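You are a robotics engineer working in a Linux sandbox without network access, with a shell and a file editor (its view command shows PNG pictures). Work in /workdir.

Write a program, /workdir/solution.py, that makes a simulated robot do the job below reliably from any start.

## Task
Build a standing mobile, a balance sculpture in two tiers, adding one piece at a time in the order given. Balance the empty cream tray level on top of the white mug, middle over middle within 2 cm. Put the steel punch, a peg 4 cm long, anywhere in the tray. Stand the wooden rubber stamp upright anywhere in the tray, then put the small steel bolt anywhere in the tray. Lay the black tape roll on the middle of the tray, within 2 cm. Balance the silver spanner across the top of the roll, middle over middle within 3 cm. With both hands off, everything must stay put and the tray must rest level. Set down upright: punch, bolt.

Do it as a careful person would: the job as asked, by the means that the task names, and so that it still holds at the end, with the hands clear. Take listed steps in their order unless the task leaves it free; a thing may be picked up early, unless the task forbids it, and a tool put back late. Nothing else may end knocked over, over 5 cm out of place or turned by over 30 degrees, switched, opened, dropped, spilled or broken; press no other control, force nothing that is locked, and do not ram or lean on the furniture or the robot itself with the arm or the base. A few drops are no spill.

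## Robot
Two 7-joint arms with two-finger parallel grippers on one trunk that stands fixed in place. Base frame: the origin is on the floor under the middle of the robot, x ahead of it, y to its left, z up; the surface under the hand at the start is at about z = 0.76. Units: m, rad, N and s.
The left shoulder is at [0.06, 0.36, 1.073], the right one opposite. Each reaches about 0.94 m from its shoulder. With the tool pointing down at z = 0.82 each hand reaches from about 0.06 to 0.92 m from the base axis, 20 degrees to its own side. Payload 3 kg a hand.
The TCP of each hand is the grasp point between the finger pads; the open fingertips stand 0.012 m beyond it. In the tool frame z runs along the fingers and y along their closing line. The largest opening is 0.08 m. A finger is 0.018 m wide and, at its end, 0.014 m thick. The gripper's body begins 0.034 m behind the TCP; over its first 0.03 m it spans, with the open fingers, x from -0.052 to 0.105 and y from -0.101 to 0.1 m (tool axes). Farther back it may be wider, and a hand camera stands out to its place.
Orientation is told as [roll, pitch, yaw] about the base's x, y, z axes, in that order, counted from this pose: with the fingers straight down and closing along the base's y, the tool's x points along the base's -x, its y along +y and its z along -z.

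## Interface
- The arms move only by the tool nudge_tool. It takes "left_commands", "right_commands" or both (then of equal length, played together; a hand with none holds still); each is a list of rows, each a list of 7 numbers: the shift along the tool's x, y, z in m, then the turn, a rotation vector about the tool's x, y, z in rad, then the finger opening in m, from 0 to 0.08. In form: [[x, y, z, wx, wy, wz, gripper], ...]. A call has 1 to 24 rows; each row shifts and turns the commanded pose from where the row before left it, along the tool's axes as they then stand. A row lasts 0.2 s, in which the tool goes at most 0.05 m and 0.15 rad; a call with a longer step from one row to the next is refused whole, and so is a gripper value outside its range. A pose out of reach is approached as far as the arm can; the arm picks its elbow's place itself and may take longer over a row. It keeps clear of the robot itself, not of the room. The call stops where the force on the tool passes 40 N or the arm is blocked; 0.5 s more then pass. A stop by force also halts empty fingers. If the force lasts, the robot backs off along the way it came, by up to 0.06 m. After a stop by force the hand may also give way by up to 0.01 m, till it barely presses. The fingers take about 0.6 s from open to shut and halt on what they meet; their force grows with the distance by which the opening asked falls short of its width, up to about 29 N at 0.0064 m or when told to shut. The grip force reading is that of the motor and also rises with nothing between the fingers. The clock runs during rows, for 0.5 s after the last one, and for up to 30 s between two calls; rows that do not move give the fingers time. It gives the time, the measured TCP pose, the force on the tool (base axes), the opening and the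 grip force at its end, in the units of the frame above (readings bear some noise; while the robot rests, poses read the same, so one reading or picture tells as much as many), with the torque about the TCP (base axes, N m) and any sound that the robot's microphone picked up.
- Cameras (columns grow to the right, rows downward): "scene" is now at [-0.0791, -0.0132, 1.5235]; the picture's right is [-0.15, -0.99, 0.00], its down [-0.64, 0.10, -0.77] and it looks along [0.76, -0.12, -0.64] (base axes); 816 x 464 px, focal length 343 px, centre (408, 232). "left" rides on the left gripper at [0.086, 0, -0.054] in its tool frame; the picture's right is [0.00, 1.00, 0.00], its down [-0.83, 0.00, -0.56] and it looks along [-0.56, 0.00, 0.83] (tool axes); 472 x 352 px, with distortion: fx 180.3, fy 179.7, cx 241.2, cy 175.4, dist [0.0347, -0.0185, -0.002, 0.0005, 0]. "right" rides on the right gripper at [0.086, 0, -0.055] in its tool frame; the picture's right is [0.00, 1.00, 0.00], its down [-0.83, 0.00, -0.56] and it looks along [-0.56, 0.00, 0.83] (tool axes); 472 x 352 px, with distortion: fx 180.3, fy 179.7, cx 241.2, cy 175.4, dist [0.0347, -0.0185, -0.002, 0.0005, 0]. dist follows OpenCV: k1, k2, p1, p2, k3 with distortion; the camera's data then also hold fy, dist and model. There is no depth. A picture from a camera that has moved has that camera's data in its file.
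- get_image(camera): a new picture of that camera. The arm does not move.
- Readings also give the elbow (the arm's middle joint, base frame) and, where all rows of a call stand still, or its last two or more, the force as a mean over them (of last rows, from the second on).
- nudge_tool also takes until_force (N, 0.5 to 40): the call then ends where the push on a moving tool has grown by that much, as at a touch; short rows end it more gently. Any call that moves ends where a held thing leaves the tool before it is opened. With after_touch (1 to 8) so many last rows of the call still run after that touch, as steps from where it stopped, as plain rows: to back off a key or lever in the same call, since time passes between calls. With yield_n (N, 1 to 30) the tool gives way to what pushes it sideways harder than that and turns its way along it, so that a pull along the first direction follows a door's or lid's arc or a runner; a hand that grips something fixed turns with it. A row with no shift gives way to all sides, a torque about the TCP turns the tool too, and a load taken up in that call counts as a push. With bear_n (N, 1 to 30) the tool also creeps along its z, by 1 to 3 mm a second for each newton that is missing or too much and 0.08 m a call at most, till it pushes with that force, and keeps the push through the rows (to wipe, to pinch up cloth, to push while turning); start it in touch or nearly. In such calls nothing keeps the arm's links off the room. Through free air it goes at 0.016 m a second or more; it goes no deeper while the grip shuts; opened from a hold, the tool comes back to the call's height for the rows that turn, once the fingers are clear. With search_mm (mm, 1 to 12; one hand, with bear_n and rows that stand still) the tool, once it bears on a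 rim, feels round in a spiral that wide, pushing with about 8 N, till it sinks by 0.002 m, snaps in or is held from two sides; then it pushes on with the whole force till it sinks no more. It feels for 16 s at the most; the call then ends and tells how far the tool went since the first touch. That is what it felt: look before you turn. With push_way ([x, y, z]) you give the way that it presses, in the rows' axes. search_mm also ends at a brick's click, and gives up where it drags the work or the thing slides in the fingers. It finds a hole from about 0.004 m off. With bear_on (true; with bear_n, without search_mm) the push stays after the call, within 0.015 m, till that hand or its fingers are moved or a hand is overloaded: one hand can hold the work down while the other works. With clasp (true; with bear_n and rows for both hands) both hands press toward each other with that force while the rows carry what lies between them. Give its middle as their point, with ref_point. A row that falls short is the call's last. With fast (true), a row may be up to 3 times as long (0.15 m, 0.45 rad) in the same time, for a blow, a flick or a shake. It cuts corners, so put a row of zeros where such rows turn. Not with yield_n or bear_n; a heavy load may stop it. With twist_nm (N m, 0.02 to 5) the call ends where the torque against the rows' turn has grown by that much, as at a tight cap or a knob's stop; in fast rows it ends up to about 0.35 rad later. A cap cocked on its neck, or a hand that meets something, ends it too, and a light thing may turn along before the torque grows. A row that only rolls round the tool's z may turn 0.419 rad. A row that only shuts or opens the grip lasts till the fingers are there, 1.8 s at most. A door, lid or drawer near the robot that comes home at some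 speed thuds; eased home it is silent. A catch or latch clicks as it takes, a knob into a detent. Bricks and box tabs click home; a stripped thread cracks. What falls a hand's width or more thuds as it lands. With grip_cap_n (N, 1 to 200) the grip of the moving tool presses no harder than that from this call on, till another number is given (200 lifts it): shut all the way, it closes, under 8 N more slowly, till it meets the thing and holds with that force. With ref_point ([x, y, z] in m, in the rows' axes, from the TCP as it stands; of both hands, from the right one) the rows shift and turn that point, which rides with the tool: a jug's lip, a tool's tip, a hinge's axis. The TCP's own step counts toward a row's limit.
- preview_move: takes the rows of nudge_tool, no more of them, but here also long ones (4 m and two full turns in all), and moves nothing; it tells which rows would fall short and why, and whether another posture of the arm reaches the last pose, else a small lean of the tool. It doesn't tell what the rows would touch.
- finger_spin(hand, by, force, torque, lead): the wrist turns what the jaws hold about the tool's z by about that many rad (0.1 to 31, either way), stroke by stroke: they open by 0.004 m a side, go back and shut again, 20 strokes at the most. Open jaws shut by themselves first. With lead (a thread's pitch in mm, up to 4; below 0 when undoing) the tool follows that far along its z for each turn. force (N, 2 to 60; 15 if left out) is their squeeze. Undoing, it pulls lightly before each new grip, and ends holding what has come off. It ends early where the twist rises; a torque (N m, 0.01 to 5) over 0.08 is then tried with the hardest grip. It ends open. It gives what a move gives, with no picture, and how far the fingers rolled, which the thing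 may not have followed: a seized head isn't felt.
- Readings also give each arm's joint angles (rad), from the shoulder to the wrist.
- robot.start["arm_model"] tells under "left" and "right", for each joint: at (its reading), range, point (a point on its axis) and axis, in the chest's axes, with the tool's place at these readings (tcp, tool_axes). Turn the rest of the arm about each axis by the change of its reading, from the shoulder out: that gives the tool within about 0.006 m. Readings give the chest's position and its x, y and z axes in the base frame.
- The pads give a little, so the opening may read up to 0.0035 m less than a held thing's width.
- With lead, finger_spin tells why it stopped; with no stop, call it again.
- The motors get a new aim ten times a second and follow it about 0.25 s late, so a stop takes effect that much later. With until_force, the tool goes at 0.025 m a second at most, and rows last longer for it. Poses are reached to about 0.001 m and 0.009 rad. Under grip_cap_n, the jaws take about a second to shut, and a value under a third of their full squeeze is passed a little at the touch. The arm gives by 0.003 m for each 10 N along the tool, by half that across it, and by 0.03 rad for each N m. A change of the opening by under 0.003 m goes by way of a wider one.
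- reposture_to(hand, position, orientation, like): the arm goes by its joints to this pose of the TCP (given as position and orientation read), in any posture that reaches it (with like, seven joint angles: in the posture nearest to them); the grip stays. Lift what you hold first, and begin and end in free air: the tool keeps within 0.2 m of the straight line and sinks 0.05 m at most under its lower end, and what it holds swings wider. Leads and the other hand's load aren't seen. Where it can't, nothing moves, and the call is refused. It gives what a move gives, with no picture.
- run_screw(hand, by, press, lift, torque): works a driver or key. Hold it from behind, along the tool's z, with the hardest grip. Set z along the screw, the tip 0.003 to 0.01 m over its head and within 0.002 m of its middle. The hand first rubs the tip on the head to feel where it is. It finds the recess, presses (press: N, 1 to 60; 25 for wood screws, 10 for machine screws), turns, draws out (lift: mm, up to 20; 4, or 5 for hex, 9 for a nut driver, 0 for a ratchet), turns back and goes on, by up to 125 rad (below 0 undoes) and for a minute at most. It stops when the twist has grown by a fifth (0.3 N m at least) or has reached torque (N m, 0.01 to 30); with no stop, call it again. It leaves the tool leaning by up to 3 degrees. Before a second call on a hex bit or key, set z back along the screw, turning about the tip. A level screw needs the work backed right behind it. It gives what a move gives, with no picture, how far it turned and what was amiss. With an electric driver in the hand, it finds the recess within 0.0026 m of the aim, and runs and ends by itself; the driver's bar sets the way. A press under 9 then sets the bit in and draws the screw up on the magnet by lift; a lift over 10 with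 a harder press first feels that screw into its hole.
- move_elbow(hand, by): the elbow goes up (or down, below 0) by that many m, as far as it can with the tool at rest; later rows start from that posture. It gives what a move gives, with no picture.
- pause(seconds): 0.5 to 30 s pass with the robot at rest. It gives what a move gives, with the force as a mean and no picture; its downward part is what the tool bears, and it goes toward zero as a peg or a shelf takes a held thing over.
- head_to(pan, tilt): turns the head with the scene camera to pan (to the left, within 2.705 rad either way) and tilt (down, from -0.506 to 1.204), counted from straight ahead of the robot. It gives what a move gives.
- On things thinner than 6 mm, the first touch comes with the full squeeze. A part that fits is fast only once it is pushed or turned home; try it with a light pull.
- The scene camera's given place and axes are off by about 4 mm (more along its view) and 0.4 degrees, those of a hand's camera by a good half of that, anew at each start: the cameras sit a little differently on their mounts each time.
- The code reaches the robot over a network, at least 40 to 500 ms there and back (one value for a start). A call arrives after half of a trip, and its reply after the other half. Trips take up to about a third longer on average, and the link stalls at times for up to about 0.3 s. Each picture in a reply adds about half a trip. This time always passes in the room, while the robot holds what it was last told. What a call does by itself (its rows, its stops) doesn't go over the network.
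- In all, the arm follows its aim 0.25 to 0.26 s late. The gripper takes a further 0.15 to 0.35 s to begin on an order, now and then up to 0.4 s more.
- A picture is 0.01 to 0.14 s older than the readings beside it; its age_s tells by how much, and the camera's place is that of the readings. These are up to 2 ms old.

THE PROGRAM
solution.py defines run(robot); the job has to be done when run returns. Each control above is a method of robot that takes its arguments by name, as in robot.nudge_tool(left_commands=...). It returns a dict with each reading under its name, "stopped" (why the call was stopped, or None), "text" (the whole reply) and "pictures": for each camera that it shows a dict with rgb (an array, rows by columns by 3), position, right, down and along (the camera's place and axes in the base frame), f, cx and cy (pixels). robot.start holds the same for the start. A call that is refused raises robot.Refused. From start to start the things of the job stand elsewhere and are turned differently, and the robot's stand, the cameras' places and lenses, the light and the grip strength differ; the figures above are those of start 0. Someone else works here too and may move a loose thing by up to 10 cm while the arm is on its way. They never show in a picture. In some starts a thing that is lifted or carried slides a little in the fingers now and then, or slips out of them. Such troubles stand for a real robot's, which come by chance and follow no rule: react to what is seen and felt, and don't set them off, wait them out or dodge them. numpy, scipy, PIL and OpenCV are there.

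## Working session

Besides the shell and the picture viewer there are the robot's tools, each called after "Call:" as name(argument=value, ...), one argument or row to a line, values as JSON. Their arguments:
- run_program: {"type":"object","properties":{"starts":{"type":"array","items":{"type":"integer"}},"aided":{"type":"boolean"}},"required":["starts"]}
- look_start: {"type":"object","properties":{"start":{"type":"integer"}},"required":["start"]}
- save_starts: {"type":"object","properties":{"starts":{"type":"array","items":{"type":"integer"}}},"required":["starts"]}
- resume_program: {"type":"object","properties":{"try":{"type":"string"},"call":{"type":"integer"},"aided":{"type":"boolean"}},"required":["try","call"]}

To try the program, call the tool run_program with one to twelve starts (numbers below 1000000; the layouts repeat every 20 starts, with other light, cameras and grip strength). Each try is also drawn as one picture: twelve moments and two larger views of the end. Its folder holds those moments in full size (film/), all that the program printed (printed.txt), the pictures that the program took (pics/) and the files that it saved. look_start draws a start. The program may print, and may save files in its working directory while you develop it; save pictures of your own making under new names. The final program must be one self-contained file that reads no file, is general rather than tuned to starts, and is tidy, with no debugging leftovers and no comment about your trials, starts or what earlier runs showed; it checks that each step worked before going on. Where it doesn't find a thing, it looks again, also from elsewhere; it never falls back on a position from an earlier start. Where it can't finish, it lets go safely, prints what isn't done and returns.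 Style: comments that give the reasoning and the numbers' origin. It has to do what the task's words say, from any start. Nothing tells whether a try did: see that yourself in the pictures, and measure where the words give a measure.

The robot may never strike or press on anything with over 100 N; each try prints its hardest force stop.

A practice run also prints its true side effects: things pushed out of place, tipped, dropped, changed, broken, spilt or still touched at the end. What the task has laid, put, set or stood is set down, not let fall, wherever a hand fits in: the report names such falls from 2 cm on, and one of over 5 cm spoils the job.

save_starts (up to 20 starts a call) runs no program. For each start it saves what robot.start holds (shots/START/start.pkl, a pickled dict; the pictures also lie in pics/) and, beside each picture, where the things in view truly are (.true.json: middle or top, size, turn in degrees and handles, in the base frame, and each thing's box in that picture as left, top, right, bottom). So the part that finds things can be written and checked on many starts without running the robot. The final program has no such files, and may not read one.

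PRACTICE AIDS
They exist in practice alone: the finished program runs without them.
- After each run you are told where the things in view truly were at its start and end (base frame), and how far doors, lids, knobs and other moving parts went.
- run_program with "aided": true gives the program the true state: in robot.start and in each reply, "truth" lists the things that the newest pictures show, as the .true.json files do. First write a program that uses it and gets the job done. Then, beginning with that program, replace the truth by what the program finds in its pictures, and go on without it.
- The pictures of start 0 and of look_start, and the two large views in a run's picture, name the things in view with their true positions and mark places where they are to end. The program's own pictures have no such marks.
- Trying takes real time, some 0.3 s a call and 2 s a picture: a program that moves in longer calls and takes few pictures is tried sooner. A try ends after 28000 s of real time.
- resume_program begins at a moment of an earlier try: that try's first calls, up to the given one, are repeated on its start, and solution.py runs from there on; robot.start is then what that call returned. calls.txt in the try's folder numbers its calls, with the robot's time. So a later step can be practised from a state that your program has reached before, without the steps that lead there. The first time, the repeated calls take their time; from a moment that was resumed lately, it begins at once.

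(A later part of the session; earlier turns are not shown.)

```bash
cd /workdir && cat src/a_geometry.py src/d_view.py
```

```text
import itertools
from collections import namedtuple

import cv2
import numpy as np
from scipy import ndimage, optimize, spatial
from scipy.spatial.transform import Rotation

# --------------------------------------------------------------------------------------
# Frames. Every pose is a 4 x 4 matrix in the base frame; lengths in m, angles in rad.
# --------------------------------------------------------------------------------------

BENCH_Z = 0.76                               # height of the work surface, from the brief
UP = np.array([0.0, 0.0, 1.0])
FINGERS_DOWN = np.diag([-1.0, 1.0, -1.0, 1.0])   # the tool's axes at roll = pitch = yaw = 0


def frame(position=(0, 0, 0), yaw=0.0, pitch=0.0, roll=0.0):
    pose = np.eye(4)
    cy, sy, cp, sp = np.cos(yaw), np.sin(yaw), np.cos(pitch), np.sin(pitch)
    cr, sr = np.cos(roll), np.sin(roll)
    pose[:3, :3] = [[cy * cp, cy * sp * sr - sy * cr, cy * sp * cr + sy * sr],
                    [sy * cp, sy * sp * sr + cy * cr, sy * sp * cr - cy * sr],
                    [-sp, cp * sr, cp * cr]]
    pose[:3, 3] = position
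    return pose


def tool_frame(position, yaw, pitch=0.0):
    """A tool pose. A pitch above 0 lifts the camera's side of the hand."""
    return frame(position, yaw, pitch) @ FINGERS_DOWN


def inverse(pose):
    back = np.eye(4)
    back[:3, :3] = pose[:3, :3].T
    back[:3, 3] = -pose[:3, :3].T @ pose[:3, 3]
    return back


def transform(pose, points):
    return np.asarray(points, float) @ pose[:3, :3].T + pose[:3, 3]


def shifted(pose, by):
    moved = pose.copy()
    moved[:3, 3] += by
    return moved


def at_height(pose, z):
    return shifted(pose, (z - pose[2, 3]) * UP)


def yaw_of(pose):
    """Taken from the y axis, which stays level when a tool pitches or a peg lies down."""
    return np.arctan2(-pose[..., 0, 1], pose[..., 1, 1])


def pitch_of(tool):
    return np.arctan2(tool[2, 0], -tool[2, 2])


def tilt_of(pose):
    return np.arccos(np.clip(pose[2, 2], -1, 1))


def wrap(angle):
    return (angle + np.pi) % (2 * np.pi) - np.pi


def unit(vectors):
    return vectors / np.maximum(np.linalg.norm(vectors, axis=-1, keepdims=True), 1e-9)


def heading(angle):
    return np.array([np.cos(angle), np.sin(angle), 0.0])


def apart(a, b):
    """Horizontal distance between two poses."""
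    return np.linalg.norm(a[:2, 3] - b[:2, 3])


def turn_between(a, b):
    """Rotation vector from pose a to pose b, in a's axes."""
    return Rotation.from_matrix(a[:3, :3].T @ b[:3, :3]).as_rotvec()


def between(a, b, share):
    """The pose that share of the way from a to b."""
    pose = shifted(a, share * (b[:3, 3] - a[:3, 3]))
    pose[:3, :3] = a[:3, :3] @ Rotation.from_rotvec(share * turn_between(a, b)).as_matrix()
    return pose


def lattice(low, high, spacing):
    """Points that fill a box."""
    return np.array(list(itertools.product(*[np.linspace(a, b, int(np.ceil((b - a) / spacing)) + 1)
                                             for a, b in zip(low, high)])))


# --------------------------------------------------------------------------------------
# The things. Each has its origin in the middle of its underside and its x along its
# length. Overall sizes are the things' own; the others were measured in close-ups.
# --------------------------------------------------------------------------------------

def polygon(corners, z):
    """A level loop through the corners, with points at most 5 mm apart."""
    corners = np.asarray(corners, float)
    sides = [np.linspace(a, b, int(np.ceil(np.linalg.norm(b - a) / 0.005)), endpoint=False)
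             for a, b in zip(corners, np.roll(corners, -1, 0))]
    return np.pad(np.vstack(sides), ((0, 0), (0, 1)), constant_values=z)


def circle(radius, z, x=0.0, sides=None):
    sides = sides or max(16, int(radius / 0.0007))
    return polygon([radius * heading(2 * np.pi * k / sides)[:2] + (x, 0) for k in range(sides)], z)


def box(half_x, half_y, z, corner=0.0003, x=0.0):
    hubs = np.array([(1, 1), (-1, 1), (-1, -1), (1, -1)]) * (half_x - corner, half_y - corner) + (x, 0)
    arc = np.linspace(0, 1, 5 if corner > 0.003 else 2)
    return polygon([hub + corner * heading((k + s) * np.pi / 2)[:2] for k, hub in enumerate(hubs) for s in arc], z)


def plate(thickness, *corners):
    """A flat part of the spanner, given in mm; its middle plane is 4.2 mm up."""
    return [polygon(np.divide(corners, 1000), 0.0042 + side * thickness / 2000) for side in (-1, 1)]


# parts: convex bodies, each spanned by some loops; marks: further edges, each a loop on
# the top of the part with that number.
Shape = namedtuple("Shape", "parts marks")
MUG_TOP, TRAY_FLOOR, TRAY_TOP, ROLL_TOP = 0.095, 0.004, 0.025, 0.048
SHAPES = {
    "mug": Shape([[circle(0.037, 0), circle(0.040, MUG_TOP)],
                  [box(0.012, 0.006, 0.023, x=0.05), box(0.019, 0.006, 0.041, x=0.058),     # handle
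                   box(0.019, 0.006, 0.063, x=0.058), box(0.012, 0.006, 0.078, x=0.05)]],
                 [(0, circle(0.040, MUG_TOP)), (0, circle(0.0355, MUG_TOP))]),
    "tray": Shape([[box(0.108, 0.093, 0, 0.012), box(0.110, 0.095, TRAY_TOP, 0.012)]],
                  [(0, box(0.106, 0.091, TRAY_TOP, 0.008))]),
    "punch": Shape([[box(0.011, 0.008, 0), box(0.011, 0.008, 0.009)],                        # foot
                    [circle(0.0048, 0.009), circle(0.0048, 0.0395)]],                        # shank
                   [(0, box(0.011, 0.008, 0.009)), (1, circle(0.0048, 0.0395))]),
    "stamp": Shape([[box(0.026, 0.013, 0.001), box(0.026, 0.013, 0.018)],                    # block
                    [circle(0.007, 0.018), circle(0.007, 0.0415)],                           # neck
                    [circle(0.007, 0.0415), circle(0.0132, 0.057), circle(0.0075, 0.070)]],  # knob
                   []),
    "bolt": Shape([[circle(0.0076, 0, sides=6), circle(0.0076, 0.0052, sides=6)],            # head
                   [circle(0.004, 0.0052), circle(0.004, 0.026)]],                           # shank
                  [(1, circle(0.004, 0.026))]),
    "roll": Shape([[circle(0.0575, 0), circle(0.0575, ROLL_TOP)]],
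                  [(0, circle(radius, ROLL_TOP)) for radius in (0.0575, 0.0412, 0.038)]),    # with its core
    "spanner": Shape([[circle(0.0105, 0, -0.0765), circle(0.0105, 0.0084, -0.0765)],         # ring
                      plate(3, (-68, 6.5), (-68, -6.5), (41, -6.7), (41, 6.7)),              # shaft
                      plate(3, (39, 6.6), (39, -6.6), (64, -10), (68, -4), (66, 8.3)),       # its flare
                      plate(5, (59, 5.5), (82, 11), (78, 14.5), (72, 15.3), (64, 12.5)),     # jaws
                      plate(5, (60, -9), (70, -14), (78, -12.5), (83, -9), (86, -3.3))],
                     [(0, circle(0.007, 0.0084, -0.0765))]),
}
SHAFT_UNDER = 0.0027                                     # the spanner's shaft, over its ring's face
PIECES = ("punch", "stamp", "bolt", "roll", "spanner")   # what goes on the tray, in order
STEPS = ("tray",) + PIECES
RIMS = {name: np.vstack(sum(shape.parts, []) + [loop for _, loop in shape.marks]) for name, shape in SHAPES.items()}


def resting(name, pitch=0.0, roll=0.0):
    """A thing tipped by these angles, with its middle over the origin and lying on z = 0."""
    pose = frame(pitch=pitch, roll=roll)
    points = transform(pose, RIMS[name])
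    offset = -(points.min(0) + points.max(0)) / 2
    return shifted(pose, [offset[0], offset[1], -points[:, 2].min()])


# How a thing may rest: as it should, or as after a fall. A fallen peg lies on its foot's
# edge and its tip; the spanner may stand on either edge or lie on its other face.
RESTS = {name: [np.eye(4)] for name in SHAPES}
RESTS["punch"] += [resting("punch", roll=1.675), resting("punch", pitch=1.771)]
RESTS["stamp"] += [resting("stamp", roll=np.pi / 2), resting("stamp", pitch=1.89)]
RESTS["bolt"] += [resting("bolt", roll=1.68)]
RESTS["spanner"] += [resting("spanner", roll=roll) for roll in (np.pi, np.pi / 2, -np.pi / 2)]


def rest_of(name, pose):
    return max(RESTS[name], key=lambda rest: rest[2, :3] @ pose[2, :3])


def fallen(pose):
    return abs(pose[2, 2]) < 0.7


def extent(name, pose):
    """The heights of a thing's lowest and highest points."""
    heights = transform(pose, RIMS[name])[:, 2]
    return heights.min(), heights.max()


def middle(name, pose):
    """The point under a thing's middle, on what carries it."""
    place = transform(pose, RIMS[name][:, 2].max() / 2 * UP)
    return np.array([place[0], place[1], extent(name, pose)[0]])


def raised(name, pose):
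    """Whether a thing is up on the mug or on what that carries."""
    return extent(name, pose)[0] > BENCH_Z + MUG_TOP / 2


def without(things, *names):
    return {name: pose for name, pose in things.items() if name not in names}


def level_under(name, place, things):
    """The height at which a thing comes to rest that is let go over this place."""
    def over(other, radius):
        return other in things and np.linalg.norm(place[:2] - things[other][:2, 3]) < radius
    if name == "tray":
        return BENCH_Z + MUG_TOP * over("mug", 0.13)
    if name == "spanner" and over("roll", 0.055):
        return things["roll"][2, 3] + ROLL_TOP - SHAFT_UNDER
    if name != "mug" and "tray" in things and in_tray(things["tray"], place + UP):
        return things["tray"][2, 3] + TRAY_FLOOR
    return BENCH_Z


def in_tray(tray, points):
    """Which points are inside the tray's walls, or above there."""
    local = transform(inverse(tray), points)
    return (np.abs(local[..., 0]) < 0.106) & (np.abs(local[..., 1]) < 0.091) & (local[..., 2] > 0.001)


def obstacle_points(things):
    """The things' edges, each continued down to the bench: a hand comes from above, so
    it can't use the space under an overhang."""
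    points = np.vstack([transform(pose, RIMS[name]) for name, pose in things.items()]
                       + [np.zeros((0, 3))])
    cells, index = np.unique(np.round(points[:, :2] / 0.003), axis=0, return_inverse=True)
    tops = np.zeros(len(cells))
    np.maximum.at(tops, index.ravel(), points[:, 2])
    columns = np.c_[cells * 0.003, tops]
    layers = np.vstack([columns - drop * UP for drop in np.arange(0, 0.18, 0.025)])
    return layers[layers[:, 2] > BENCH_Z]


# --------------------------------------------------------------------------------------
# Pictures, and fitting the things' shapes to the edges in them.
# --------------------------------------------------------------------------------------

# A finger as the hand camera sees it, in mm: across the finger, out from the pad's face,
# along the tool. First as three convex pieces, each between two sections (half width,
# inner face, outer face, place); then as the straight edges that always stand out.
FINGER_PIECES = [((9.5, 0.3, 14.7, 10), (9.5, 0.3, 14.7, -7)), ((9.5, 7, 16, -6), (10.5, 17, 27, -22)),
                 ((10.5, 11, 27, -22), (10.5, 11, 27, -36))]
FINGER_LINES = [((9, 0, 9.2), (9, 14, 9.2)), ((9, 14, 9.2), (9, 14, -6)), ((9, 9, 9.2), (9, 9, -6)),
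                ((9, 15.3, -6.2), (9, 26.2, -22)), ((9, 8, -6), (-9, 8, -6)), ((-9, 8, -6), (-9, 0, -6))]

Fit = namedtuple("Fit", "score seen pose")


def camera_pose(picture):
    pose = frame(picture["position"])
    pose[:3, :3] = np.transpose([picture[key] for key in ("right", "down", "along")])
    return pose


class View:
    """One picture with its camera's pose; arm is the arm that carries the camera, if any."""

    def __init__(self, picture, camera, arm=None):
        self.rgb = np.asarray(picture["rgb"], np.float32)
        self.eye, self.axes = camera[:3, 3], camera[:3, :3].T
        self.focal = np.array([picture["f"], picture.get("fy", picture["f"])])
        self.centre = np.array([picture["cx"], picture["cy"]]) - 0.5    # counted to a pixel's middle
        self.lens = np.array(picture.get("dist", np.zeros(5)), float)
        self.size = np.array(self.rgb.shape[1::-1])
        self.open = np.pad(np.ones(self.size[::-1] - 6, np.float32), 3)   # 1 where it shows the room
        self.on_hand = arm is not None
        if arm:
            self.blank_hand(arm)
        self.fields = {0: self.edge_field()}
        self.colours = colours(self)

    def blank_hand(self, arm):
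        body = self.project(transform(arm.tool, [(0.009, 0.06, -0.032)]))
        self.open[int(body[0, 1]):] = 0
        for side, piece in itertools.product((-1, 1), FINGER_PIECES):
            corners = [(x * half, side * (500 * arm.gap + y), z)
                       for half, inner, outer, z in piece for x in (-1, 1) for y in (inner, outer)]
            pixels = self.project(transform(arm.tool, np.divide(corners, 1000)))
            cv2.fillConvexPoly(self.open, cv2.convexHull(pixels.round().astype(np.int32)), 0)

    def project(self, points):
        """Pixels of points; those behind the camera or far out of view come out as -1000."""
        local = (points - self.eye) @ self.axes.T
        depth = np.maximum(local[..., 2], 1e-3)
        x, y = local[..., 0] / depth, local[..., 1] / depth
        k1, k2, p1, p2, k3 = self.lens
        r2 = np.minimum(x * x + y * y, 4.0)
        radial = 1 + r2 * (k1 + r2 * (k2 + r2 * k3))
        pixels = np.stack([x * radial + 2 * p1 * x * y + p2 * (r2 + 2 * x * x),
                           y * radial + p1 * (r2 + 2 * y * y) + 2 * p2 * x * y], -1) * self.focal + self.centre
        pixels[r2 >= 3.6] = -1000
        return pixels

    @staticmethod
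    def sample(image, pixels):
        flat = np.asarray(pixels, np.float32).reshape(-1, 2)
        padded = np.pad(flat, ((0, -len(flat) % 1024), (0, 0))).reshape(-1, 1024, 2)
        values = cv2.remap(image, padded, None, cv2.INTER_LINEAR)
        return values.reshape(-1, *image.shape[2:])[:len(flat)].reshape(pixels.shape[:-1] + image.shape[2:])

    def edge_field(self):
        """The direction of each edge as a vector of twice its angle, so that it doesn't matter
        which side is lighter. Its length is about 1 on any clear edge, whatever its contrast."""
        levels = cv2.GaussianBlur(np.log(self.rgb + 25), (0, 0), 0.6)
        gx, gy = (cv2.Sobel(levels, cv2.CV_32F, *order) / 8 for order in ((1, 0), (0, 1)))
        xx, xy, yy = (gx * gx).sum(2), (gx * gy).sum(2), (gy * gy).sum(2)
        strength = np.sqrt(xx + yy) + 1e-6
        peak = cv2.dilate(strength, np.ones((3, 3)))
        floor = max(0.03, 3 * np.median(strength))      # what grain alone gives
        scale = self.open / strength / np.hypot(peak, floor)
        return np.dstack([(xx - yy) * scale, 2 * xy * scale]).astype(np.float32)

    def field(self, level):
        """The edges, spread over about 2 ** level / 2 pixels."""
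        if level not in self.fields:
            self.fields[level] = cv2.GaussianBlur(self.fields[0], (0, 0), 2 ** level / 2)
        return self.fields[level]


def shadow(eye, points):
    """Where points appear on a level plane 1 m under an eye: a picture without lens or
    border, for telling what hides what."""
    return (points[:, :2] - eye[:2]) / np.maximum(eye[2] - points[:, 2:], 0.003)


def contour(eye, part, pose):
    """The loop round a convex part as the eye sees it."""
    points = transform(pose, np.vstack(part))
    return points[cv2.convexHull(shadow(eye, points).astype(np.float32), returnPoints=False)[:, 0]]


def covers(eye, loop, points, margin):
    """Which points appear inside a convex loop, by more than margin (m)."""
    corners, spots = shadow(eye, loop), shadow(eye, points)
    inward = unit(np.roll(corners, -1, 0) - corners) @ np.array([[0, 1], [-1, 0]])
    depth = (spots @ inward.T - np.sum(corners * inward, 1)).min(1)
    return depth * (eye[2] - points[:, 2]) > margin


def along(loop, spacing):
    """Evenly spaced points on a loop, and its direction at each."""
    sides = np.roll(loop, -1, 0) - loop
    ends = np.cumsum(np.linalg.norm(sides, axis=1))
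    count = max(14, int(ends[-1] / spacing))
    marks = (np.arange(count) + 0.5) * ends[-1] / count
    k = np.searchsorted(ends, marks)
    directions = unit(sides[k])
    return loop[k] + sides[k] - directions * (ends[k] - marks)[:, None], directions


def screen(eye, name, pose, things):
    """A test for which points of a thing are hidden by the others: by those on a higher
    level, by nearer ones on the same level, and by the walls of the tray that it is in."""
    def rank(name, pose):
        return extent(name, pose)[0], np.linalg.norm(pose[:2, 3] - eye[:2])
    z, distance = rank(name, pose)
    loops, window = [], None
    for other, other_pose in things.items():
        other_z, other_distance = rank(other, other_pose)
        if other != name and (other_z > z + 0.003 or (other_z > z - 0.003 and other_distance < distance)):
            loops += [contour(eye, part, other_pose) for part in SHAPES[other].parts]
    if name != "tray" and "tray" in things and in_tray(things["tray"], middle(name, pose)):
        window = contour(eye, [SHAPES["tray"].marks[0][1]], things["tray"])

    def hidden(points):
        result = np.zeros(len(points), bool)
        for loop in loops:
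            result |= covers(eye, loop, points, -0.002)
        if window is not None:
            result |= (points[:, 2] < window[0, 2]) & ~covers(eye, window, points, -0.003)
        return result
    return hidden


def edges(view, name, pose, hidden=None):
    """The edges that a thing shows to the camera: points, directions, and whether each is in sight."""
    shape = SHAPES[name]
    loops = [contour(view.eye, part, pose) for part in shape.parts]
    distances = np.array([np.linalg.norm(loop.mean(0) - view.eye) for loop in loops])
    marks = [(k, transform(pose, loop)) for k, loop in shape.marks]
    marks = [(k, loop) for k, loop in marks if (view.eye - loop[0]) @ pose[:3, 2] > 0]
    spacing = np.ptp(RIMS[name], axis=0).max() / 28
    samples = [along(loop, spacing) for loop in loops + [loop for _, loop in marks]]
    owner = np.repeat(list(range(len(loops))) + [k for k, _ in marks], [len(points) for points, _ in samples])
    points, directions = (np.vstack(column) for column in zip(*samples))
    shown = np.ones(len(points), bool)
    for k, loop in enumerate(loops):
        # The mug's and the spanner's parts run into each other with no edge between them.
        behind = owner != k if name == "spanner" else owner > k if name == "mug" else distances[owner] > distances[k]
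        if behind.any():
            shown &= ~(behind & covers(view.eye, loop, points, 0.0003))
    points, directions = points[shown], directions[shown]
    in_sight = view.sample(view.open, view.project(points)) > 0.99
    return points, directions, in_sight & ~hidden(points) if hidden else in_sight


def moved(pose, motion, hub):
    """A pose after a motion: a shift and a rotation vector about the hub."""
    change = frame(hub + motion[:3])
    change[:3, :3] = Rotation.from_rotvec(motion[3:]).as_matrix()
    return change @ frame(-hub) @ pose


def fit_edges(view, edges_at, pose, freedoms, hub=None, rounds=6):
    """The pose within the freedoms (rows of greatest motions about the hub) whose edges best
    match the picture. Each round tries a grid of motions on edges blurred to suit the grid,
    and leaves the next round a little more than one grid step to search."""
    freedoms = np.array(freedoms, float)
    used, left = np.zeros(len(freedoms)), np.ones(len(freedoms))
    steps = 5 if len(freedoms) < 4 else 3
    for _ in range(rounds):
        points, directions, in_sight = edges_at(pose)
        if in_sight.sum() < 10:
            return Fit(0.0, 0.0, pose)
        points, directions, pivot = points[in_sight], directions[in_sight], pose[:3, 3] if hub is None else hub
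        pixels = view.project(points)
        dx, dy = unit(view.project(points + 0.001 * directions) - pixels).T
        normals = np.c_[dy * dy - dx * dx, -2 * dx * dy].astype(np.float32)
        speeds = freedoms[:, None, :3] + np.cross(freedoms[:, None, 3:], points - pivot)
        slopes = 100 * (view.project(points + 0.01 * speeds) - pixels)
        spans = left * np.percentile(np.linalg.norm(slopes, axis=2), 75, axis=1)
        mesh = max(spans.max() / steps, 0.25)      # of the grid, in pixels
        counts = np.ceil(spans / mesh - 1e-6).clip(1, steps).astype(int)
        grid = left * np.array(list(itertools.product(*[np.linspace(-1, 1, 2 * n + 1) for n in counts])))
        grid = grid[np.abs(used + grid).max(1) < 1.4]
        field = view.field(int(np.clip(np.log2(mesh) + 0.8, 0, 5)))
        values = view.sample(field, pixels + np.tensordot(grid, slopes, 1))
        scores = values.reshape(len(grid), -1) @ normals.ravel() / len(points)
        # The second term keeps a thing where it was along a freedom that the picture doesn't tell.
        best = np.argmax(scores - 0.003 * np.sum((used + grid) ** 2, 1))
        pose, used = moved(pose, grid[best] @ freedoms, pivot), used + grid[best]
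        if mesh == 0.25:
            break
        left, steps = left * np.minimum(1.3 / counts, 1), 3
    return Fit(scores[best], in_sight.mean(), pose)


def sliding(shift, turn):
    """The freedoms of a thing on a level surface."""
    return [(shift, 0, 0, 0, 0, 0), (0, shift, 0, 0, 0, 0)] + [(0, 0, 0, 0, 0, turn)] * (turn > 0)


def camera_on_hand(picture, arm):
    """A hand camera's pose in the tool frame. Its given place is off by up to 6 mm, so it is
    measured against the fingers in the picture."""
    lines = np.array([[(x, side * (500 * arm.gap + y), z) for x, y, z in line]
                      for side in (-1, 1) for line in FINGER_LINES]) / 1000
    points = np.linspace(lines[:, 0], lines[:, 1], 12)[1:-1]
    directions = np.broadcast_to(unit(lines[:, 1] - lines[:, 0]), points.shape).reshape(-1, 3)
    view = View(picture, camera_pose(picture))
    fit = fit_edges(view, lambda pose: (transform(pose, points.reshape(-1, 3)), directions @ pose[:3, :3].T,
                                        np.ones(len(directions), bool)),
                    arm.tool, np.c_[view.axes * [[0.006], [0.006], [0.012]], np.zeros((3, 3))])
    return inverse(fit.pose if fit.score > 0.4 else arm.tool) @ camera_pose(picture)


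class Bench:
    """What is known of the bench top, on a 5 mm grid."""

    CELL, CORNER, SHAPE = 0.005, np.array([-0.3, -1.3]), (280, 520)
    GRID = np.dstack([np.indices(SHAPE).transpose(1, 2, 0) * CELL + CORNER, np.full(SHAPE, BENCH_Z)])

    def __init__(self):
        self.bare = np.zeros(self.SHAPE, bool)      # seen green, or covered by a thing of the job
        self.top = np.zeros(self.SHAPE, bool)       # within the bench's edges

    def add(self, view):
        red, green, blue = cv2.GaussianBlur(view.rgb, (0, 0), 1.0).transpose(2, 0, 1)
        is_green = ((green > 1.25 * red + 4) & (green > blue)).astype(np.float32)
        self.bare |= view.sample(is_green * view.open, view.project(self.GRID)) > 0.9
        patches, count = ndimage.label(self.bare)
        if count:
            self.top = self.outline(self.GRID[patches == np.argmax(np.bincount(patches[self.bare]))])

    def outline(self, points, margin=0.0):
        """The cells within the convex hull of the points, widened by the margin."""
        corners = cv2.convexHull(np.round((points[:, 1::-1] - self.CORNER[::-1]) / self.CELL * 8).astype(np.int32))
        mask = cv2.fillConvexPoly(np.zeros(self.SHAPE, np.uint8), corners, 1, shift=3)
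        return cv2.polylines(mask, [corners], True, 1, max(round(2 * margin / self.CELL), 1), shift=3) > 0

    def at(self, values, points):
        """The values of a map under the points."""
        cells = np.round((np.asarray(points)[..., :2] - self.CORNER) / self.CELL).astype(int)
        cells = np.clip(cells, 0, np.array(self.SHAPE) - 1)
        return values[cells[..., 0], cells[..., 1]]

    def clutter(self):
        """Where something else stands on the bench; specks of glare are left out."""
        return ndimage.binary_opening(self.top & ~self.bare, np.ones((3, 3)))

    def room(self, blocked):
        """A map of the distance to the nearest blocked cell."""
        return cv2.distanceTransform((~blocked).astype(np.uint8), cv2.DIST_L2, 5) * self.CELL

    def relief(self, things, margin):
        """A map of the heights to be cleared, each widened by the margin. The clutter within
        reach is up to 45 mm high. The raised tray gets a wider berth: what slips out of
        a hand climbing beside it should land where a hand fits in."""
        heights = np.where(self.room(self.clutter()) < 0.01, 0.045, 0.0)
        for name, pose in things.items():
            for part in SHAPES[name].parts:
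                points = transform(pose, np.vstack(part))
                cells = self.outline(points, margin * (2.5 if name == "tray" and raised(name, pose) else 1))
                heights[cells] = np.maximum(heights[cells], points[:, 2].max() - BENCH_Z)
        return heights
```

```bash
cd /workdir && cat src/e_job.py
```

```text
# --------------------------------------------------------------------------------------
# The job: looking, handling, and deciding what comes next.
# --------------------------------------------------------------------------------------

# Wide views of the bench for a hand's camera, 0.36 m over it: (hand, distance from the
# shoulder, direction, pitch). The first four cover the space in front of the robot.
WIDE_VIEWS = [(hand, radius, SIDE[hand] * azimuth, pitch)
              for radius, pitch, azimuths in ((0.56, 0.3, (0.2, -0.5)), (0.66, 0.1, (0.5, -0.1, -0.7)), (0.42, 0.3, (0.6, -0.2, -0.9)))
              for hand in HANDS for azimuth in azimuths]


class Workplace:
    """What the robot knows of the things, and how it finds out."""

    def __init__(self, robot):
        self.robot = robot
        self.arms = {hand: Arm(robot, hand) for hand in HANDS}
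        self.bench = Bench()
        self.things = {}                # name: pose
        self.unsure = set()             # things to be looked for before the job goes on
        self.missed = set()             # things that were once missed in passing
        self.aim, self.mishaps = None, []       # as (hand, tool pose)
        self.head_error = np.zeros(3)

    def space(self, things, *leaving_out):
        return Space(without(things, *leaving_out), self.bench, self.mishaps)

    def look(self, camera):
        picture, arm = self.robot.get_image(camera=camera)["pictures"][camera], self.arms.get(camera)
        view = View(picture, arm.tool @ arm.camera if arm else shifted(camera_pose(picture), self.head_error), arm)
        self.bench.add(view)
        return view

    def travel(self, hand, aim):
        """Brings an empty hand to a pose, wide open, with the other arm out of its way."""
        self.park(HANDS[hand == "left"])
        self.aim = hand, aim
        self.fly(self.arms[hand], aim)
        return self.arms[hand]

    def park(self, hand):
        """Beside the bench's middle and at shoulder height, an arm hides nothing from the head."""
        aim = tool_frame(SHOULDER[hand] + 0.45 * heading(SIDE[hand]), SIDE[hand])
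        if apart(self.arms[hand].tool, aim) > 0.03:
            self.fly(self.arms[hand], aim)

    def fly(self, arm, aim):
        tools = route(arm, aim, self.things, self.bench)
        arm.rise_to(tools[0, 2, 3], 0.02)
        arm.opening = WIDE_OPEN
        arm.follow(tools, 0.045)
        if arm.tool[2, 3] > aim[2, 3] + 0.004:
            arm.go(aim)

    def wide_view(self, hand, radius, azimuth, pitch):
        self.travel(hand, tool_frame(SHOULDER[hand] + radius * heading(azimuth) - 0.03 * UP, azimuth, pitch))
        return self.look(hand)

    def head_view(self):
        for hand in HANDS:
            self.park(hand)
        return self.look("scene")

    def looks_around(self, near):
        """Ever new views of the bench, beginning with those nearest to a pose."""
        def distance(wide):
            return np.linalg.norm(SHOULDER[wide[0]] + wide[1] * heading(wide[2]) - near[:3, 3])
        for k, wide in enumerate(WIDE_VIEWS if near is None else sorted(WIDE_VIEWS, key=distance)):
            if k == 2:
                yield self.head_view()
            yield self.wide_view(*wide)

    def identify(self, view, name, lead, rests):
        """Whether a close view shows the thing where it was expected; its pose is then kept."""
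        fit = fit_at(view, name, middle(name, lead), self.things, 0.03 if name in ("tray", "roll") else 0.016, rests)
        if not plausible(view, name, fit, self.things):
            return False
        self.things[name] = fit.pose
        return True

    def find(self, name, views=(), rests=None):
        """Follows up leads, the last known place first, until a close look shows the thing.
        A lead is tried from three sides at most; without leads, the bench is viewed anew."""
        rests, last = rests or RESTS[name], self.things.get(name)
        leads, tried = [] if last is None else [(9.0, last), (0.5, last), (0.0, last)], []
        wider = self.looks_around(last)
        in_reach = np.min([np.linalg.norm((Bench.GRID - SHOULDER[hand])[..., :2], axis=2) for hand in HANDS], 0) < 0.92
        while len(tried) < 16:
            others = without(self.things, name)
            fits = [fit for view in views for fit in search(view, name, others, self.bench.top & in_reach, rests)]
            # Views that agree on a place add their weight to it.
            leads += [(0.5 + sum(merit(other) for other in fits if apart(other.pose, fit.pose) < 0.025) + merit(fit), fit.pose)
                      for fit in fits]
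            if not leads:
                views = list(itertools.islice(wider, 1))
                if not views:
                    break
                continue
            leads.sort(key=lambda lead: lead[0])
            lead, views = leads.pop()[1], []
            eyes = [eye for pose, eye in tried if apart(pose, lead) < 0.02]
            things = {**others, name: lead}
            places = [place for place in vantages(name, lead, things, self.space(things), self.arms)
                      if all(np.linalg.norm(place[2] - eye) > 0.09 for eye in eyes)]
            if places and len(eyes) < 3:
                hand, tool, eye = places[0]
                tried.append((lead, eye))
                self.things[name] = lead
                views = [self.look(self.travel(hand, tool).hand)]
                if self.identify(views[0], name, lead, rests):
                    self.unsure.discard(name)
                    return
                self.things[name] = last
                if last is None:
                    del self.things[name]
        raise Impasse(name, "can't be found")

    def survey(self):
        """Finds what hasn't been found yet. The large things come first: their outlines
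        then can't be taken for small ones."""
        views = [self.wide_view(*wide) for wide in WIDE_VIEWS[:4]] + [self.head_view()]
        for name in LOOKS:
            if name not in self.things:
                self.find(name, views, RESTS[name][:1])

    def review(self, view, *leaving_out):
        """Updates the things that a hand's view shows from close by, and gives their names.
        Those that should be plain to see and aren't become unsure, though only once each,
        as it may be the light."""
        seen = set()
        for name, pose in without(self.things, *leaving_out).items():
            if np.linalg.norm(pose[:3, 3] - view.eye) < 0.3:
                fit = fit_thing(view, name, pose, self.things, 0.008)
                if plausible(view, name, fit, self.things):
                    self.things[name] = fit.pose
                    seen.add(name)
                elif fit.seen > 0.6 and fit.score < 0.65 * LOOKS[name].least and name not in self.missed:
                    self.missed.add(name)
                    self.unsure.add(name)
        return seen

    def align_head(self):
        """Turns the head to the mug and measures its camera's error there, up to 17 mm,
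        against what the hands' cameras have found."""
        mug = self.things["mug"]
        self.robot.head_to(pan=float(np.arctan2(mug[1, 3], mug[0, 3])), tilt=0.85)
        self.head_error = np.zeros(3)
        view = self.head_view()
        fit = fit_thing(view, "mug", mug, self.things, 0.02)
        if plausible(view, "mug", fit, self.things):
            self.head_error = (mug - fit.pose)[:3, 3]


class Handler(Workplace):
    """Takes things, carries them and sets them down."""

    def sight(self, arm, name, tolerance):
        """Makes sure that a thing under the hand, and its neighbours, are where they were."""
        view, pose = self.look(arm.hand), self.things[name]
        fit = fit_thing(view, name, pose, self.things, 0.008)
        if fit.score < 0.85 * LOOKS[name].least or apart(fit.pose, pose) > tolerance:
            self.unsure.add(name)
            raise Trouble(f"the {name} isn't where it was")
        self.review(view, name)
        if self.unsure:
            raise Trouble(f"something near the {name} isn't where it was")
        return fit.pose

    def take(self, name, move):
        """Closes in on a thing in three stages, with a look at each: someone may move it."""
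        hold, pick = HOLDS[name], move.pick
        arm = self.travel(move.hand, at_height(pick, hover_height(name, self.things[name])))
        for last_stage in (False, True):
            self.things[name] = self.sight(arm, name, 0.004 if last_stage else 0.008)
            pick = min(grasps(name, self.things[name], pitch_of(pick)),
                       key=lambda tool: np.abs(tool - pick)[:3].sum() + 10 * apart(tool, pick))
            if hand_clearance(pick, hold.opening, obstacle_points(without(self.things, name))) < ENOUGH / 2:
                raise Trouble(f"there is less room round the {name} than it seemed")
            arm.opening = hold.opening
            if last_stage:
                arm.settle(pick, 0.01, until_force=5)
            else:
                arm.settle(at_height(pick, extent(name, self.things[name])[1] + 0.027), 0.025)
        self.sight(arm, name, 0.007)
        arm.set_fingers(0.0)
        if arm.empty() or abs(arm.gap - hold.width) > 0.004:
            arm.set_fingers(hold.opening)
            raise Blocked(f"the fingers didn't close on the {name} as they should")
        arm.load, arm.held = name, inverse(arm.tool) @ self.things[name]
        arm.rise_to(arm.tool[2, 3] + hold.lift, 0.01)
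        return arm

    def check_hold(self, arm, regrip):
        """Looks how the load hangs. With regrip, a hold that has lost much is given up. Of
        the tray the camera sees only the wall in the fingers, which tells nothing."""
        name, view = arm.load, self.look(arm.hand)
        expected = arm.tool @ arm.held
        pose = self.things[name] = expected if name == "tray" else fit_held(view, name, expected, arm.tool)
        arm.held = inverse(arm.tool) @ pose
        if regrip and (expected[2, 3] - pose[2, 3] > 0.006 or pose[:3, 2] @ expected[:3, 2] < np.cos(0.12)):
            raise Trouble(f"the {name} has slid in the fingers")
        return view

    def check_mug(self):
        """The held tray hides the mug from the hand, but the head still sees its foot."""
        fit = fit_thing(self.look("scene"), "mug", self.things["mug"], self.things, 0.006)
        if fit.seen > 0.08 and fit.score < 0.4 and "mug" not in self.missed:
            self.missed.add("mug")
            self.unsure.add("mug")

    def carry(self, arm, goals, like=None, regrip=False):
        """Brings the load over the best of goals() and gives the tool pose that sets it down."""
        name = arm.load
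        self.check_hold(arm, regrip)
        for _ in range(4):
            best = best_place(name, arm.hand, arm.held, goals(), self.space(self.things, name), like)
            if not best:
                raise Trouble(f"there is no room for the {name} as it is held")
            place = like = best[1]
            self.aim = arm.hand, place
            if apart(place, arm.tool) < 0.008 and np.linalg.norm(turn_between(place, arm.tool)) < 0.12:
                return place
            tools = route(arm, place, without(self.things, name), self.bench)
            arm.rise_to(tools[0, 2, 3], 0.02)
            upward = raised(name, place @ arm.held)
            top = int(np.argmax(tools[:, 2, 3] > tools[-1, 2, 3] - 0.002))
            if upward and name != "tray" and top < 50:      # a last look before it passes over the sculpture
                arm.follow(tools[:top + 1], 0.025)
                self.check_hold(arm, regrip)
                tools = tools[top:]
            arm.follow(tools, 0.025)
            self.review(self.check_hold(arm, False), name, *(without(self.things, *STEPS) if upward else self.things))
            if upward and name == "tray":
                self.check_mug()
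            if upward and self.unsure:
                raise Trouble(f"what should carry the {name} isn't as it was")
        raise Trouble(f"the {name} doesn't come to rest over its place")

    def set_down(self, arm, place):
        """Lowers the load till it is felt to touch, lets go, and looks at the result. Gives
        the names of the things that this look confirms."""
        name, z = arm.load, place[2, 3]
        slack = 0.02 if name == "tray" else 0.008       # by which a slide may have gone unseen
        arm.settle(shifted(place, (slack + 0.004) * UP), 0.012)
        # A first touch that comes too early may be noise; a real one comes again at once.
        touched = arm.feel_down(z - 0.01) and (arm.tool[2, 3] < z + 0.004 or arm.feel_down(z - 0.01))
        if not touched or (raised(name, place @ arm.held) and arm.tool[2, 3] > z + slack):
            arm.rise_to(z + 0.025, 0.01)
            raise Blocked(f"the {name} didn't touch down where it should")
        self.let_go(arm)
        view = self.look(arm.hand)
        if not self.identify(view, name, self.things[name], RESTS[name]):
            self.unsure.add(name)
        return self.review(view, name) | {name}

    def come_down(self, arm):
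        """Notes that the load now rests on what is under it."""
        name, pose = arm.load, arm.tool @ arm.held
        place, rest = middle(name, pose), rest_of(name, pose)
        turn = pose @ inverse(rest)
        arm.load = None
        self.things[name] = frame([*place[:2], level_under(name, place, without(self.things, name))], yaw_of(turn)) @ rest

    def let_go(self, arm):
        name = arm.load
        self.come_down(arm)
        arm.set_fingers(arm.gap + LET_GO)
        arm.rise_to(extent(name, self.things[name])[1] + 0.03, 0.01)
        arm.opening = WIDE_OPEN
        arm.rise_to(hover_height(name, self.things[name]))

    def transfer(self, name, move, goals):
        arm = self.take(name, move)
        return self.set_down(arm, self.carry(arm, goals, move.place, regrip=True))

    def put_down(self, arm):
        """Frees a hand: its load goes on the nearest free part of the bench, upright if it can."""
        name, pose = arm.load, arm.tool @ arm.held
        others, rest = without(self.things, name), rest_of(name, pose)
        for rest in [rest] if name == "spanner" else [np.eye(4), rest]:
            goals = free_spots(name, rest, pose[:3, 3], [[arm.hand]], [others], self.bench)[:60]
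            if best_place(name, arm.hand, arm.held, goals, self.space(others)):
                return self.set_down(arm, self.carry(arm, lambda: goals))
        raise Impasse(name, "has no place to be put down")

    def topple(self, name):
        """Tips the spanner off its edge with the shut fingers, best onto the face it lay on.
        Their tips pass at 14 mm: against the upper half of the shaft, and over it once it is flat."""
        pose, space, options = self.things[name], self.space(self.things, name), []
        spot = middle(name, pose) + 0.026 * UP
        for hand, side, yaw in itertools.product(HANDS, (1, -1), TURNS[::6]):
            way = -side * pose[:3, 2]
            tools = [tool_frame(spot + way * length, np.arctan2(way[1], way[0]) + yaw) for length in (-0.028, 0.008)]
            options.append((space.rate(hand, tools, 0.0).min() + 0.02 * side, hand, *tools))
        score, hand, start, end = max(options, key=lambda option: option[0])
        if not np.isfinite(score):
            raise Impasse(name, "stands on its edge where no hand gets at it")
        arm = self.travel(hand, at_height(start, hover_height(name, pose)))
        self.sight(arm, name, 0.006)
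        arm.opening = 0.0
        arm.go(shifted(start, 0.03 * UP))
        arm.go(start, 0.01, until_force=5)
        self.unsure.add(name)
        arm.go(end, 0.005, until_force=5)


class Job(Handler):
    """Decides each step from where the things are, so it goes on from any mishap."""

    def __init__(self, robot):
        super().__init__(robot)
        self.laid = {}          # name: where the hand set it down in the sculpture
        self.tray_plan = None   # the pose that the tray is going to have on the mug
        self.buried = None      # a piece for which the sculpture is being taken down
        self.taken_down = self.checked = False

    def in_place(self, name):
        """Whether a thing is as the task wants it, with half of the task's tolerance, and was
        set down there by the hand: what fell into place is lifted and set down properly."""
        if name not in self.laid or name in self.unsure:
            return False
        pose, base = self.things[name], self.things[{"tray": "mug", "spanner": "roll"}.get(name, "tray")]
        if fallen(pose) or not raised(name, pose) or np.linalg.norm(middle(name, pose) - self.laid[name]) > 0.01:
            return False
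        return apart(pose, base) < {"tray": 0.01, "roll": 0.01, "spanner": 0.015}.get(name, np.inf)

    def to_do(self):
        return list(itertools.dropwhile(self.in_place, STEPS))

    def future(self, name):
        """The things as they will stand when it is this one's turn."""
        things = dict(self.things)
        for earlier in STEPS[:STEPS.index(name)]:
            if not raised(earlier, things[earlier]):
                planned = earlier == "tray" and self.tray_plan is not None
                things[earlier] = self.tray_plan if planned else goals_of(earlier, things)[0].pose
        return things

    def move_aside(self, name):
        """Moves a thing to a free spot from which it can go straight into the sculpture; a
        fallen one is stood up, or if that can't be done where it lies, laid where it can."""
        pose, later = self.things[name], self.future(name)
        if name == "spanner" and fallen(pose):
            return self.topple(name)
        now, then, goals = self.space(self.things, name), self.space(later, name), goals_of(name, later)
        tools = np.array([shifted(tool, 0.1 * UP) for goal in goals for tool in grasps(name, goal.pose, 0.0)])
        givers = [hand for hand in HANDS if arm_posture(hand, tools)[0].any()]

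        def into_sculpture(goal):
            return best_move(name, goal.pose, goals, then, [UPRIGHT])

        def stood_up(goal):
            return best_move(name, goal.pose, [Goal(frame(middle(name, goal.pose)), True)], now, [RIGHTING])
        ways = ([(np.eye(4), [RIGHTING], HANDS, None), (rest_of(name, pose), [UPRIGHT, LEANING], HANDS, stood_up)]
                if fallen(pose) else [(rest_of(name, pose), [UPRIGHT, LEANING], givers, into_sculpture)])
        for rest, leans, next_hands, onward in ways:
            takers = {hand for _, hand, _ in picks(name, pose, now, sum(leans, ()))}
            obstacles, found = [without(self.things, name), without(later, name)], []
            for goal in free_spots(name, rest, pose[:3, 3], [takers, next_hands], obstacles, self.bench)[:200]:
                first = best_move(name, pose, [goal], now, leans)
                second = first and (onward(goal) if onward else first)
                if second:
                    found.append((min(first.score, second.score) + 0.3 * (first.score + second.score), first, goal))
                if len(found) == 8:
                    break
            if found:
                _, move, goal = max(found, key=lambda entry: entry[0])
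                self.laid.pop(name, None)
                return self.transfer(name, move, lambda: [goal])
        raise Impasse(name, "can't be moved from where it is")

    def move_one_aside(self, names):
        """Moves the first of these things that can be moved; tells whether there was one."""
        for name in names:
            try:
                self.move_aside(name)
                return True
            except Impasse:
                continue
        return False

    def overshadowed(self, name):
        """Whether the tray, once on the mug, will be in the way of a hand that takes this piece."""
        later = self.future(name)
        return apart(later[name], later["mug"]) < 0.27 and not any(
            score > 0.012 for score, _, _ in picks(name, later[name], self.space(later, name), UPRIGHT))

    def add(self, name):
        """One move toward having this thing in the sculpture. That is entered with upright
        fingers only; what they can't take where it stands is first moved to where they can."""
        pose = self.things[name]
        move = not fallen(pose) and best_move(name, pose, goals_of(name, self.things), self.space(self.things, name), [UPRIGHT])
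        if not move:
            neighbours = [other for other in PIECES[STEPS.index(name):] if apart(self.things[other], pose) < 0.15]
            if not self.move_one_aside([name] + neighbours):
                raise Impasse(name, "can't be moved from where it is")
            return
        if name == "tray":
            self.tray_plan = move.place @ inverse(move.pick) @ pose
            if self.move_one_aside(filter(self.overshadowed, PIECES)):
                return
            if not raised(name, pose):
                self.align_head()
        self.laid.pop(name, None)
        arm = self.take(name, move)
        place = self.carry(arm, lambda: goals_of(name, self.things), move.place, regrip=True)
        spot = middle(name, place @ arm.held)
        seen = self.set_down(arm, place)
        self.laid[name] = spot
        if name == PIECES[-1]:
            self.unsure |= set(STEPS) - seen

    def holds(self):
        """A last look, with both arms away, at what the head can make out of the sculpture."""
        view = self.head_view()
        return all(fit_thing(view, name, self.things[name], self.things, 0.012).score > 0.6 * LOOKS[name].least
                   for name in ("tray", "stamp", "roll", "spanner"))

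    def step(self):
        """Does the next thing that is needed; tells whether the job is done."""
        for arm in self.arms.values():
            if arm.load:
                self.put_down(arm)
        if len(self.things) < len(SHAPES):
            self.survey()
        for name in LOOKS:
            if name == "mug" and raised("tray", self.things["tray"]):
                self.unsure.discard(name)       # it is where the tray is
            if name in self.unsure and name != self.buried:
                self.find(name)
        if self.buried:
            standing = [name for name in STEPS if name != self.buried and raised(name, self.things[name])]
            self.unsure.discard(self.buried)
            if standing:
                self.move_aside(standing[-1])
            else:
                self.unsure.add(self.buried)
                self.buried = None
            return False
        to_do = self.to_do()
        if not to_do:
            if self.holds() or self.checked:
                return True
            self.checked, self.unsure = True, set(STEPS)
            return False
        # The order is part of the task: what is in the tray before its turn comes out again.
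        early = [name for name in to_do[1:] if extent(name, self.things[name])[0] > BENCH_Z + 0.002]
        if early:
            self.move_aside(early[-1])
        else:
            self.add(to_do[0])
        return False

    def note(self, trouble):
        """After a fall or a knock, nothing near the hand can be taken for granted."""
        if not isinstance(trouble, (Dropped, Blocked)) or self.aim is None:
            return
        arm = self.arms[self.aim[0]]
        if isinstance(trouble, Dropped):
            self.unsure.add(arm.load)
            self.come_down(arm)
        else:
            self.mishaps.append(self.aim)
        self.unsure |= {name for name, pose in self.things.items() if apart(pose, arm.tool) < 0.13}
        if "tray" in self.things and apart(self.things["tray"], arm.tool) < 0.17:
            self.unsure |= {name for name in STEPS if name in self.things and raised(name, self.things[name])}

    def may_dig_out(self, name):
        """A piece that has got under the tray's edge is worth taking the sculpture down for, once."""
        return (not self.taken_down and name in PIECES and len(self.things) == len(SHAPES)
                and raised("tray", self.things["tray"]) and not raised(name, self.things[name])
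                and apart(self.things[name], self.things["tray"]) < 0.25)

    def work(self):
        """A job without mishaps takes about ten steps, and each mishap two or three more."""
        for _ in range(60):
            try:
                if self.step():
                    return
            except Impasse as impasse:
                print(f"Stuck: {impasse}.")
                if not self.may_dig_out(impasse.name):
                    return
                self.buried, self.taken_down = impasse.name, True
            except Trouble as trouble:
                print(f"Looking again: {trouble}.")
                self.note(trouble)

    def withdraw(self):
        """Leaves both hands empty and clear, whatever has happened."""
        for hand, arm in self.arms.items():
            for _ in range(3):
                try:
                    if arm.load:
                        arm.feel_down(BENCH_Z, 0.002)
                        self.let_go(arm)
                    self.park(hand)
                    break
                except Dropped:
                    self.come_down(arm)
                except Trouble:
                    continue


def run(robot):
    job = Job(robot)
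    try:
        job.work()
    finally:
        job.withdraw()
    left = job.to_do()
    print(f"Not done: {', '.join(left)}." if left else "The mobile stands.")
```

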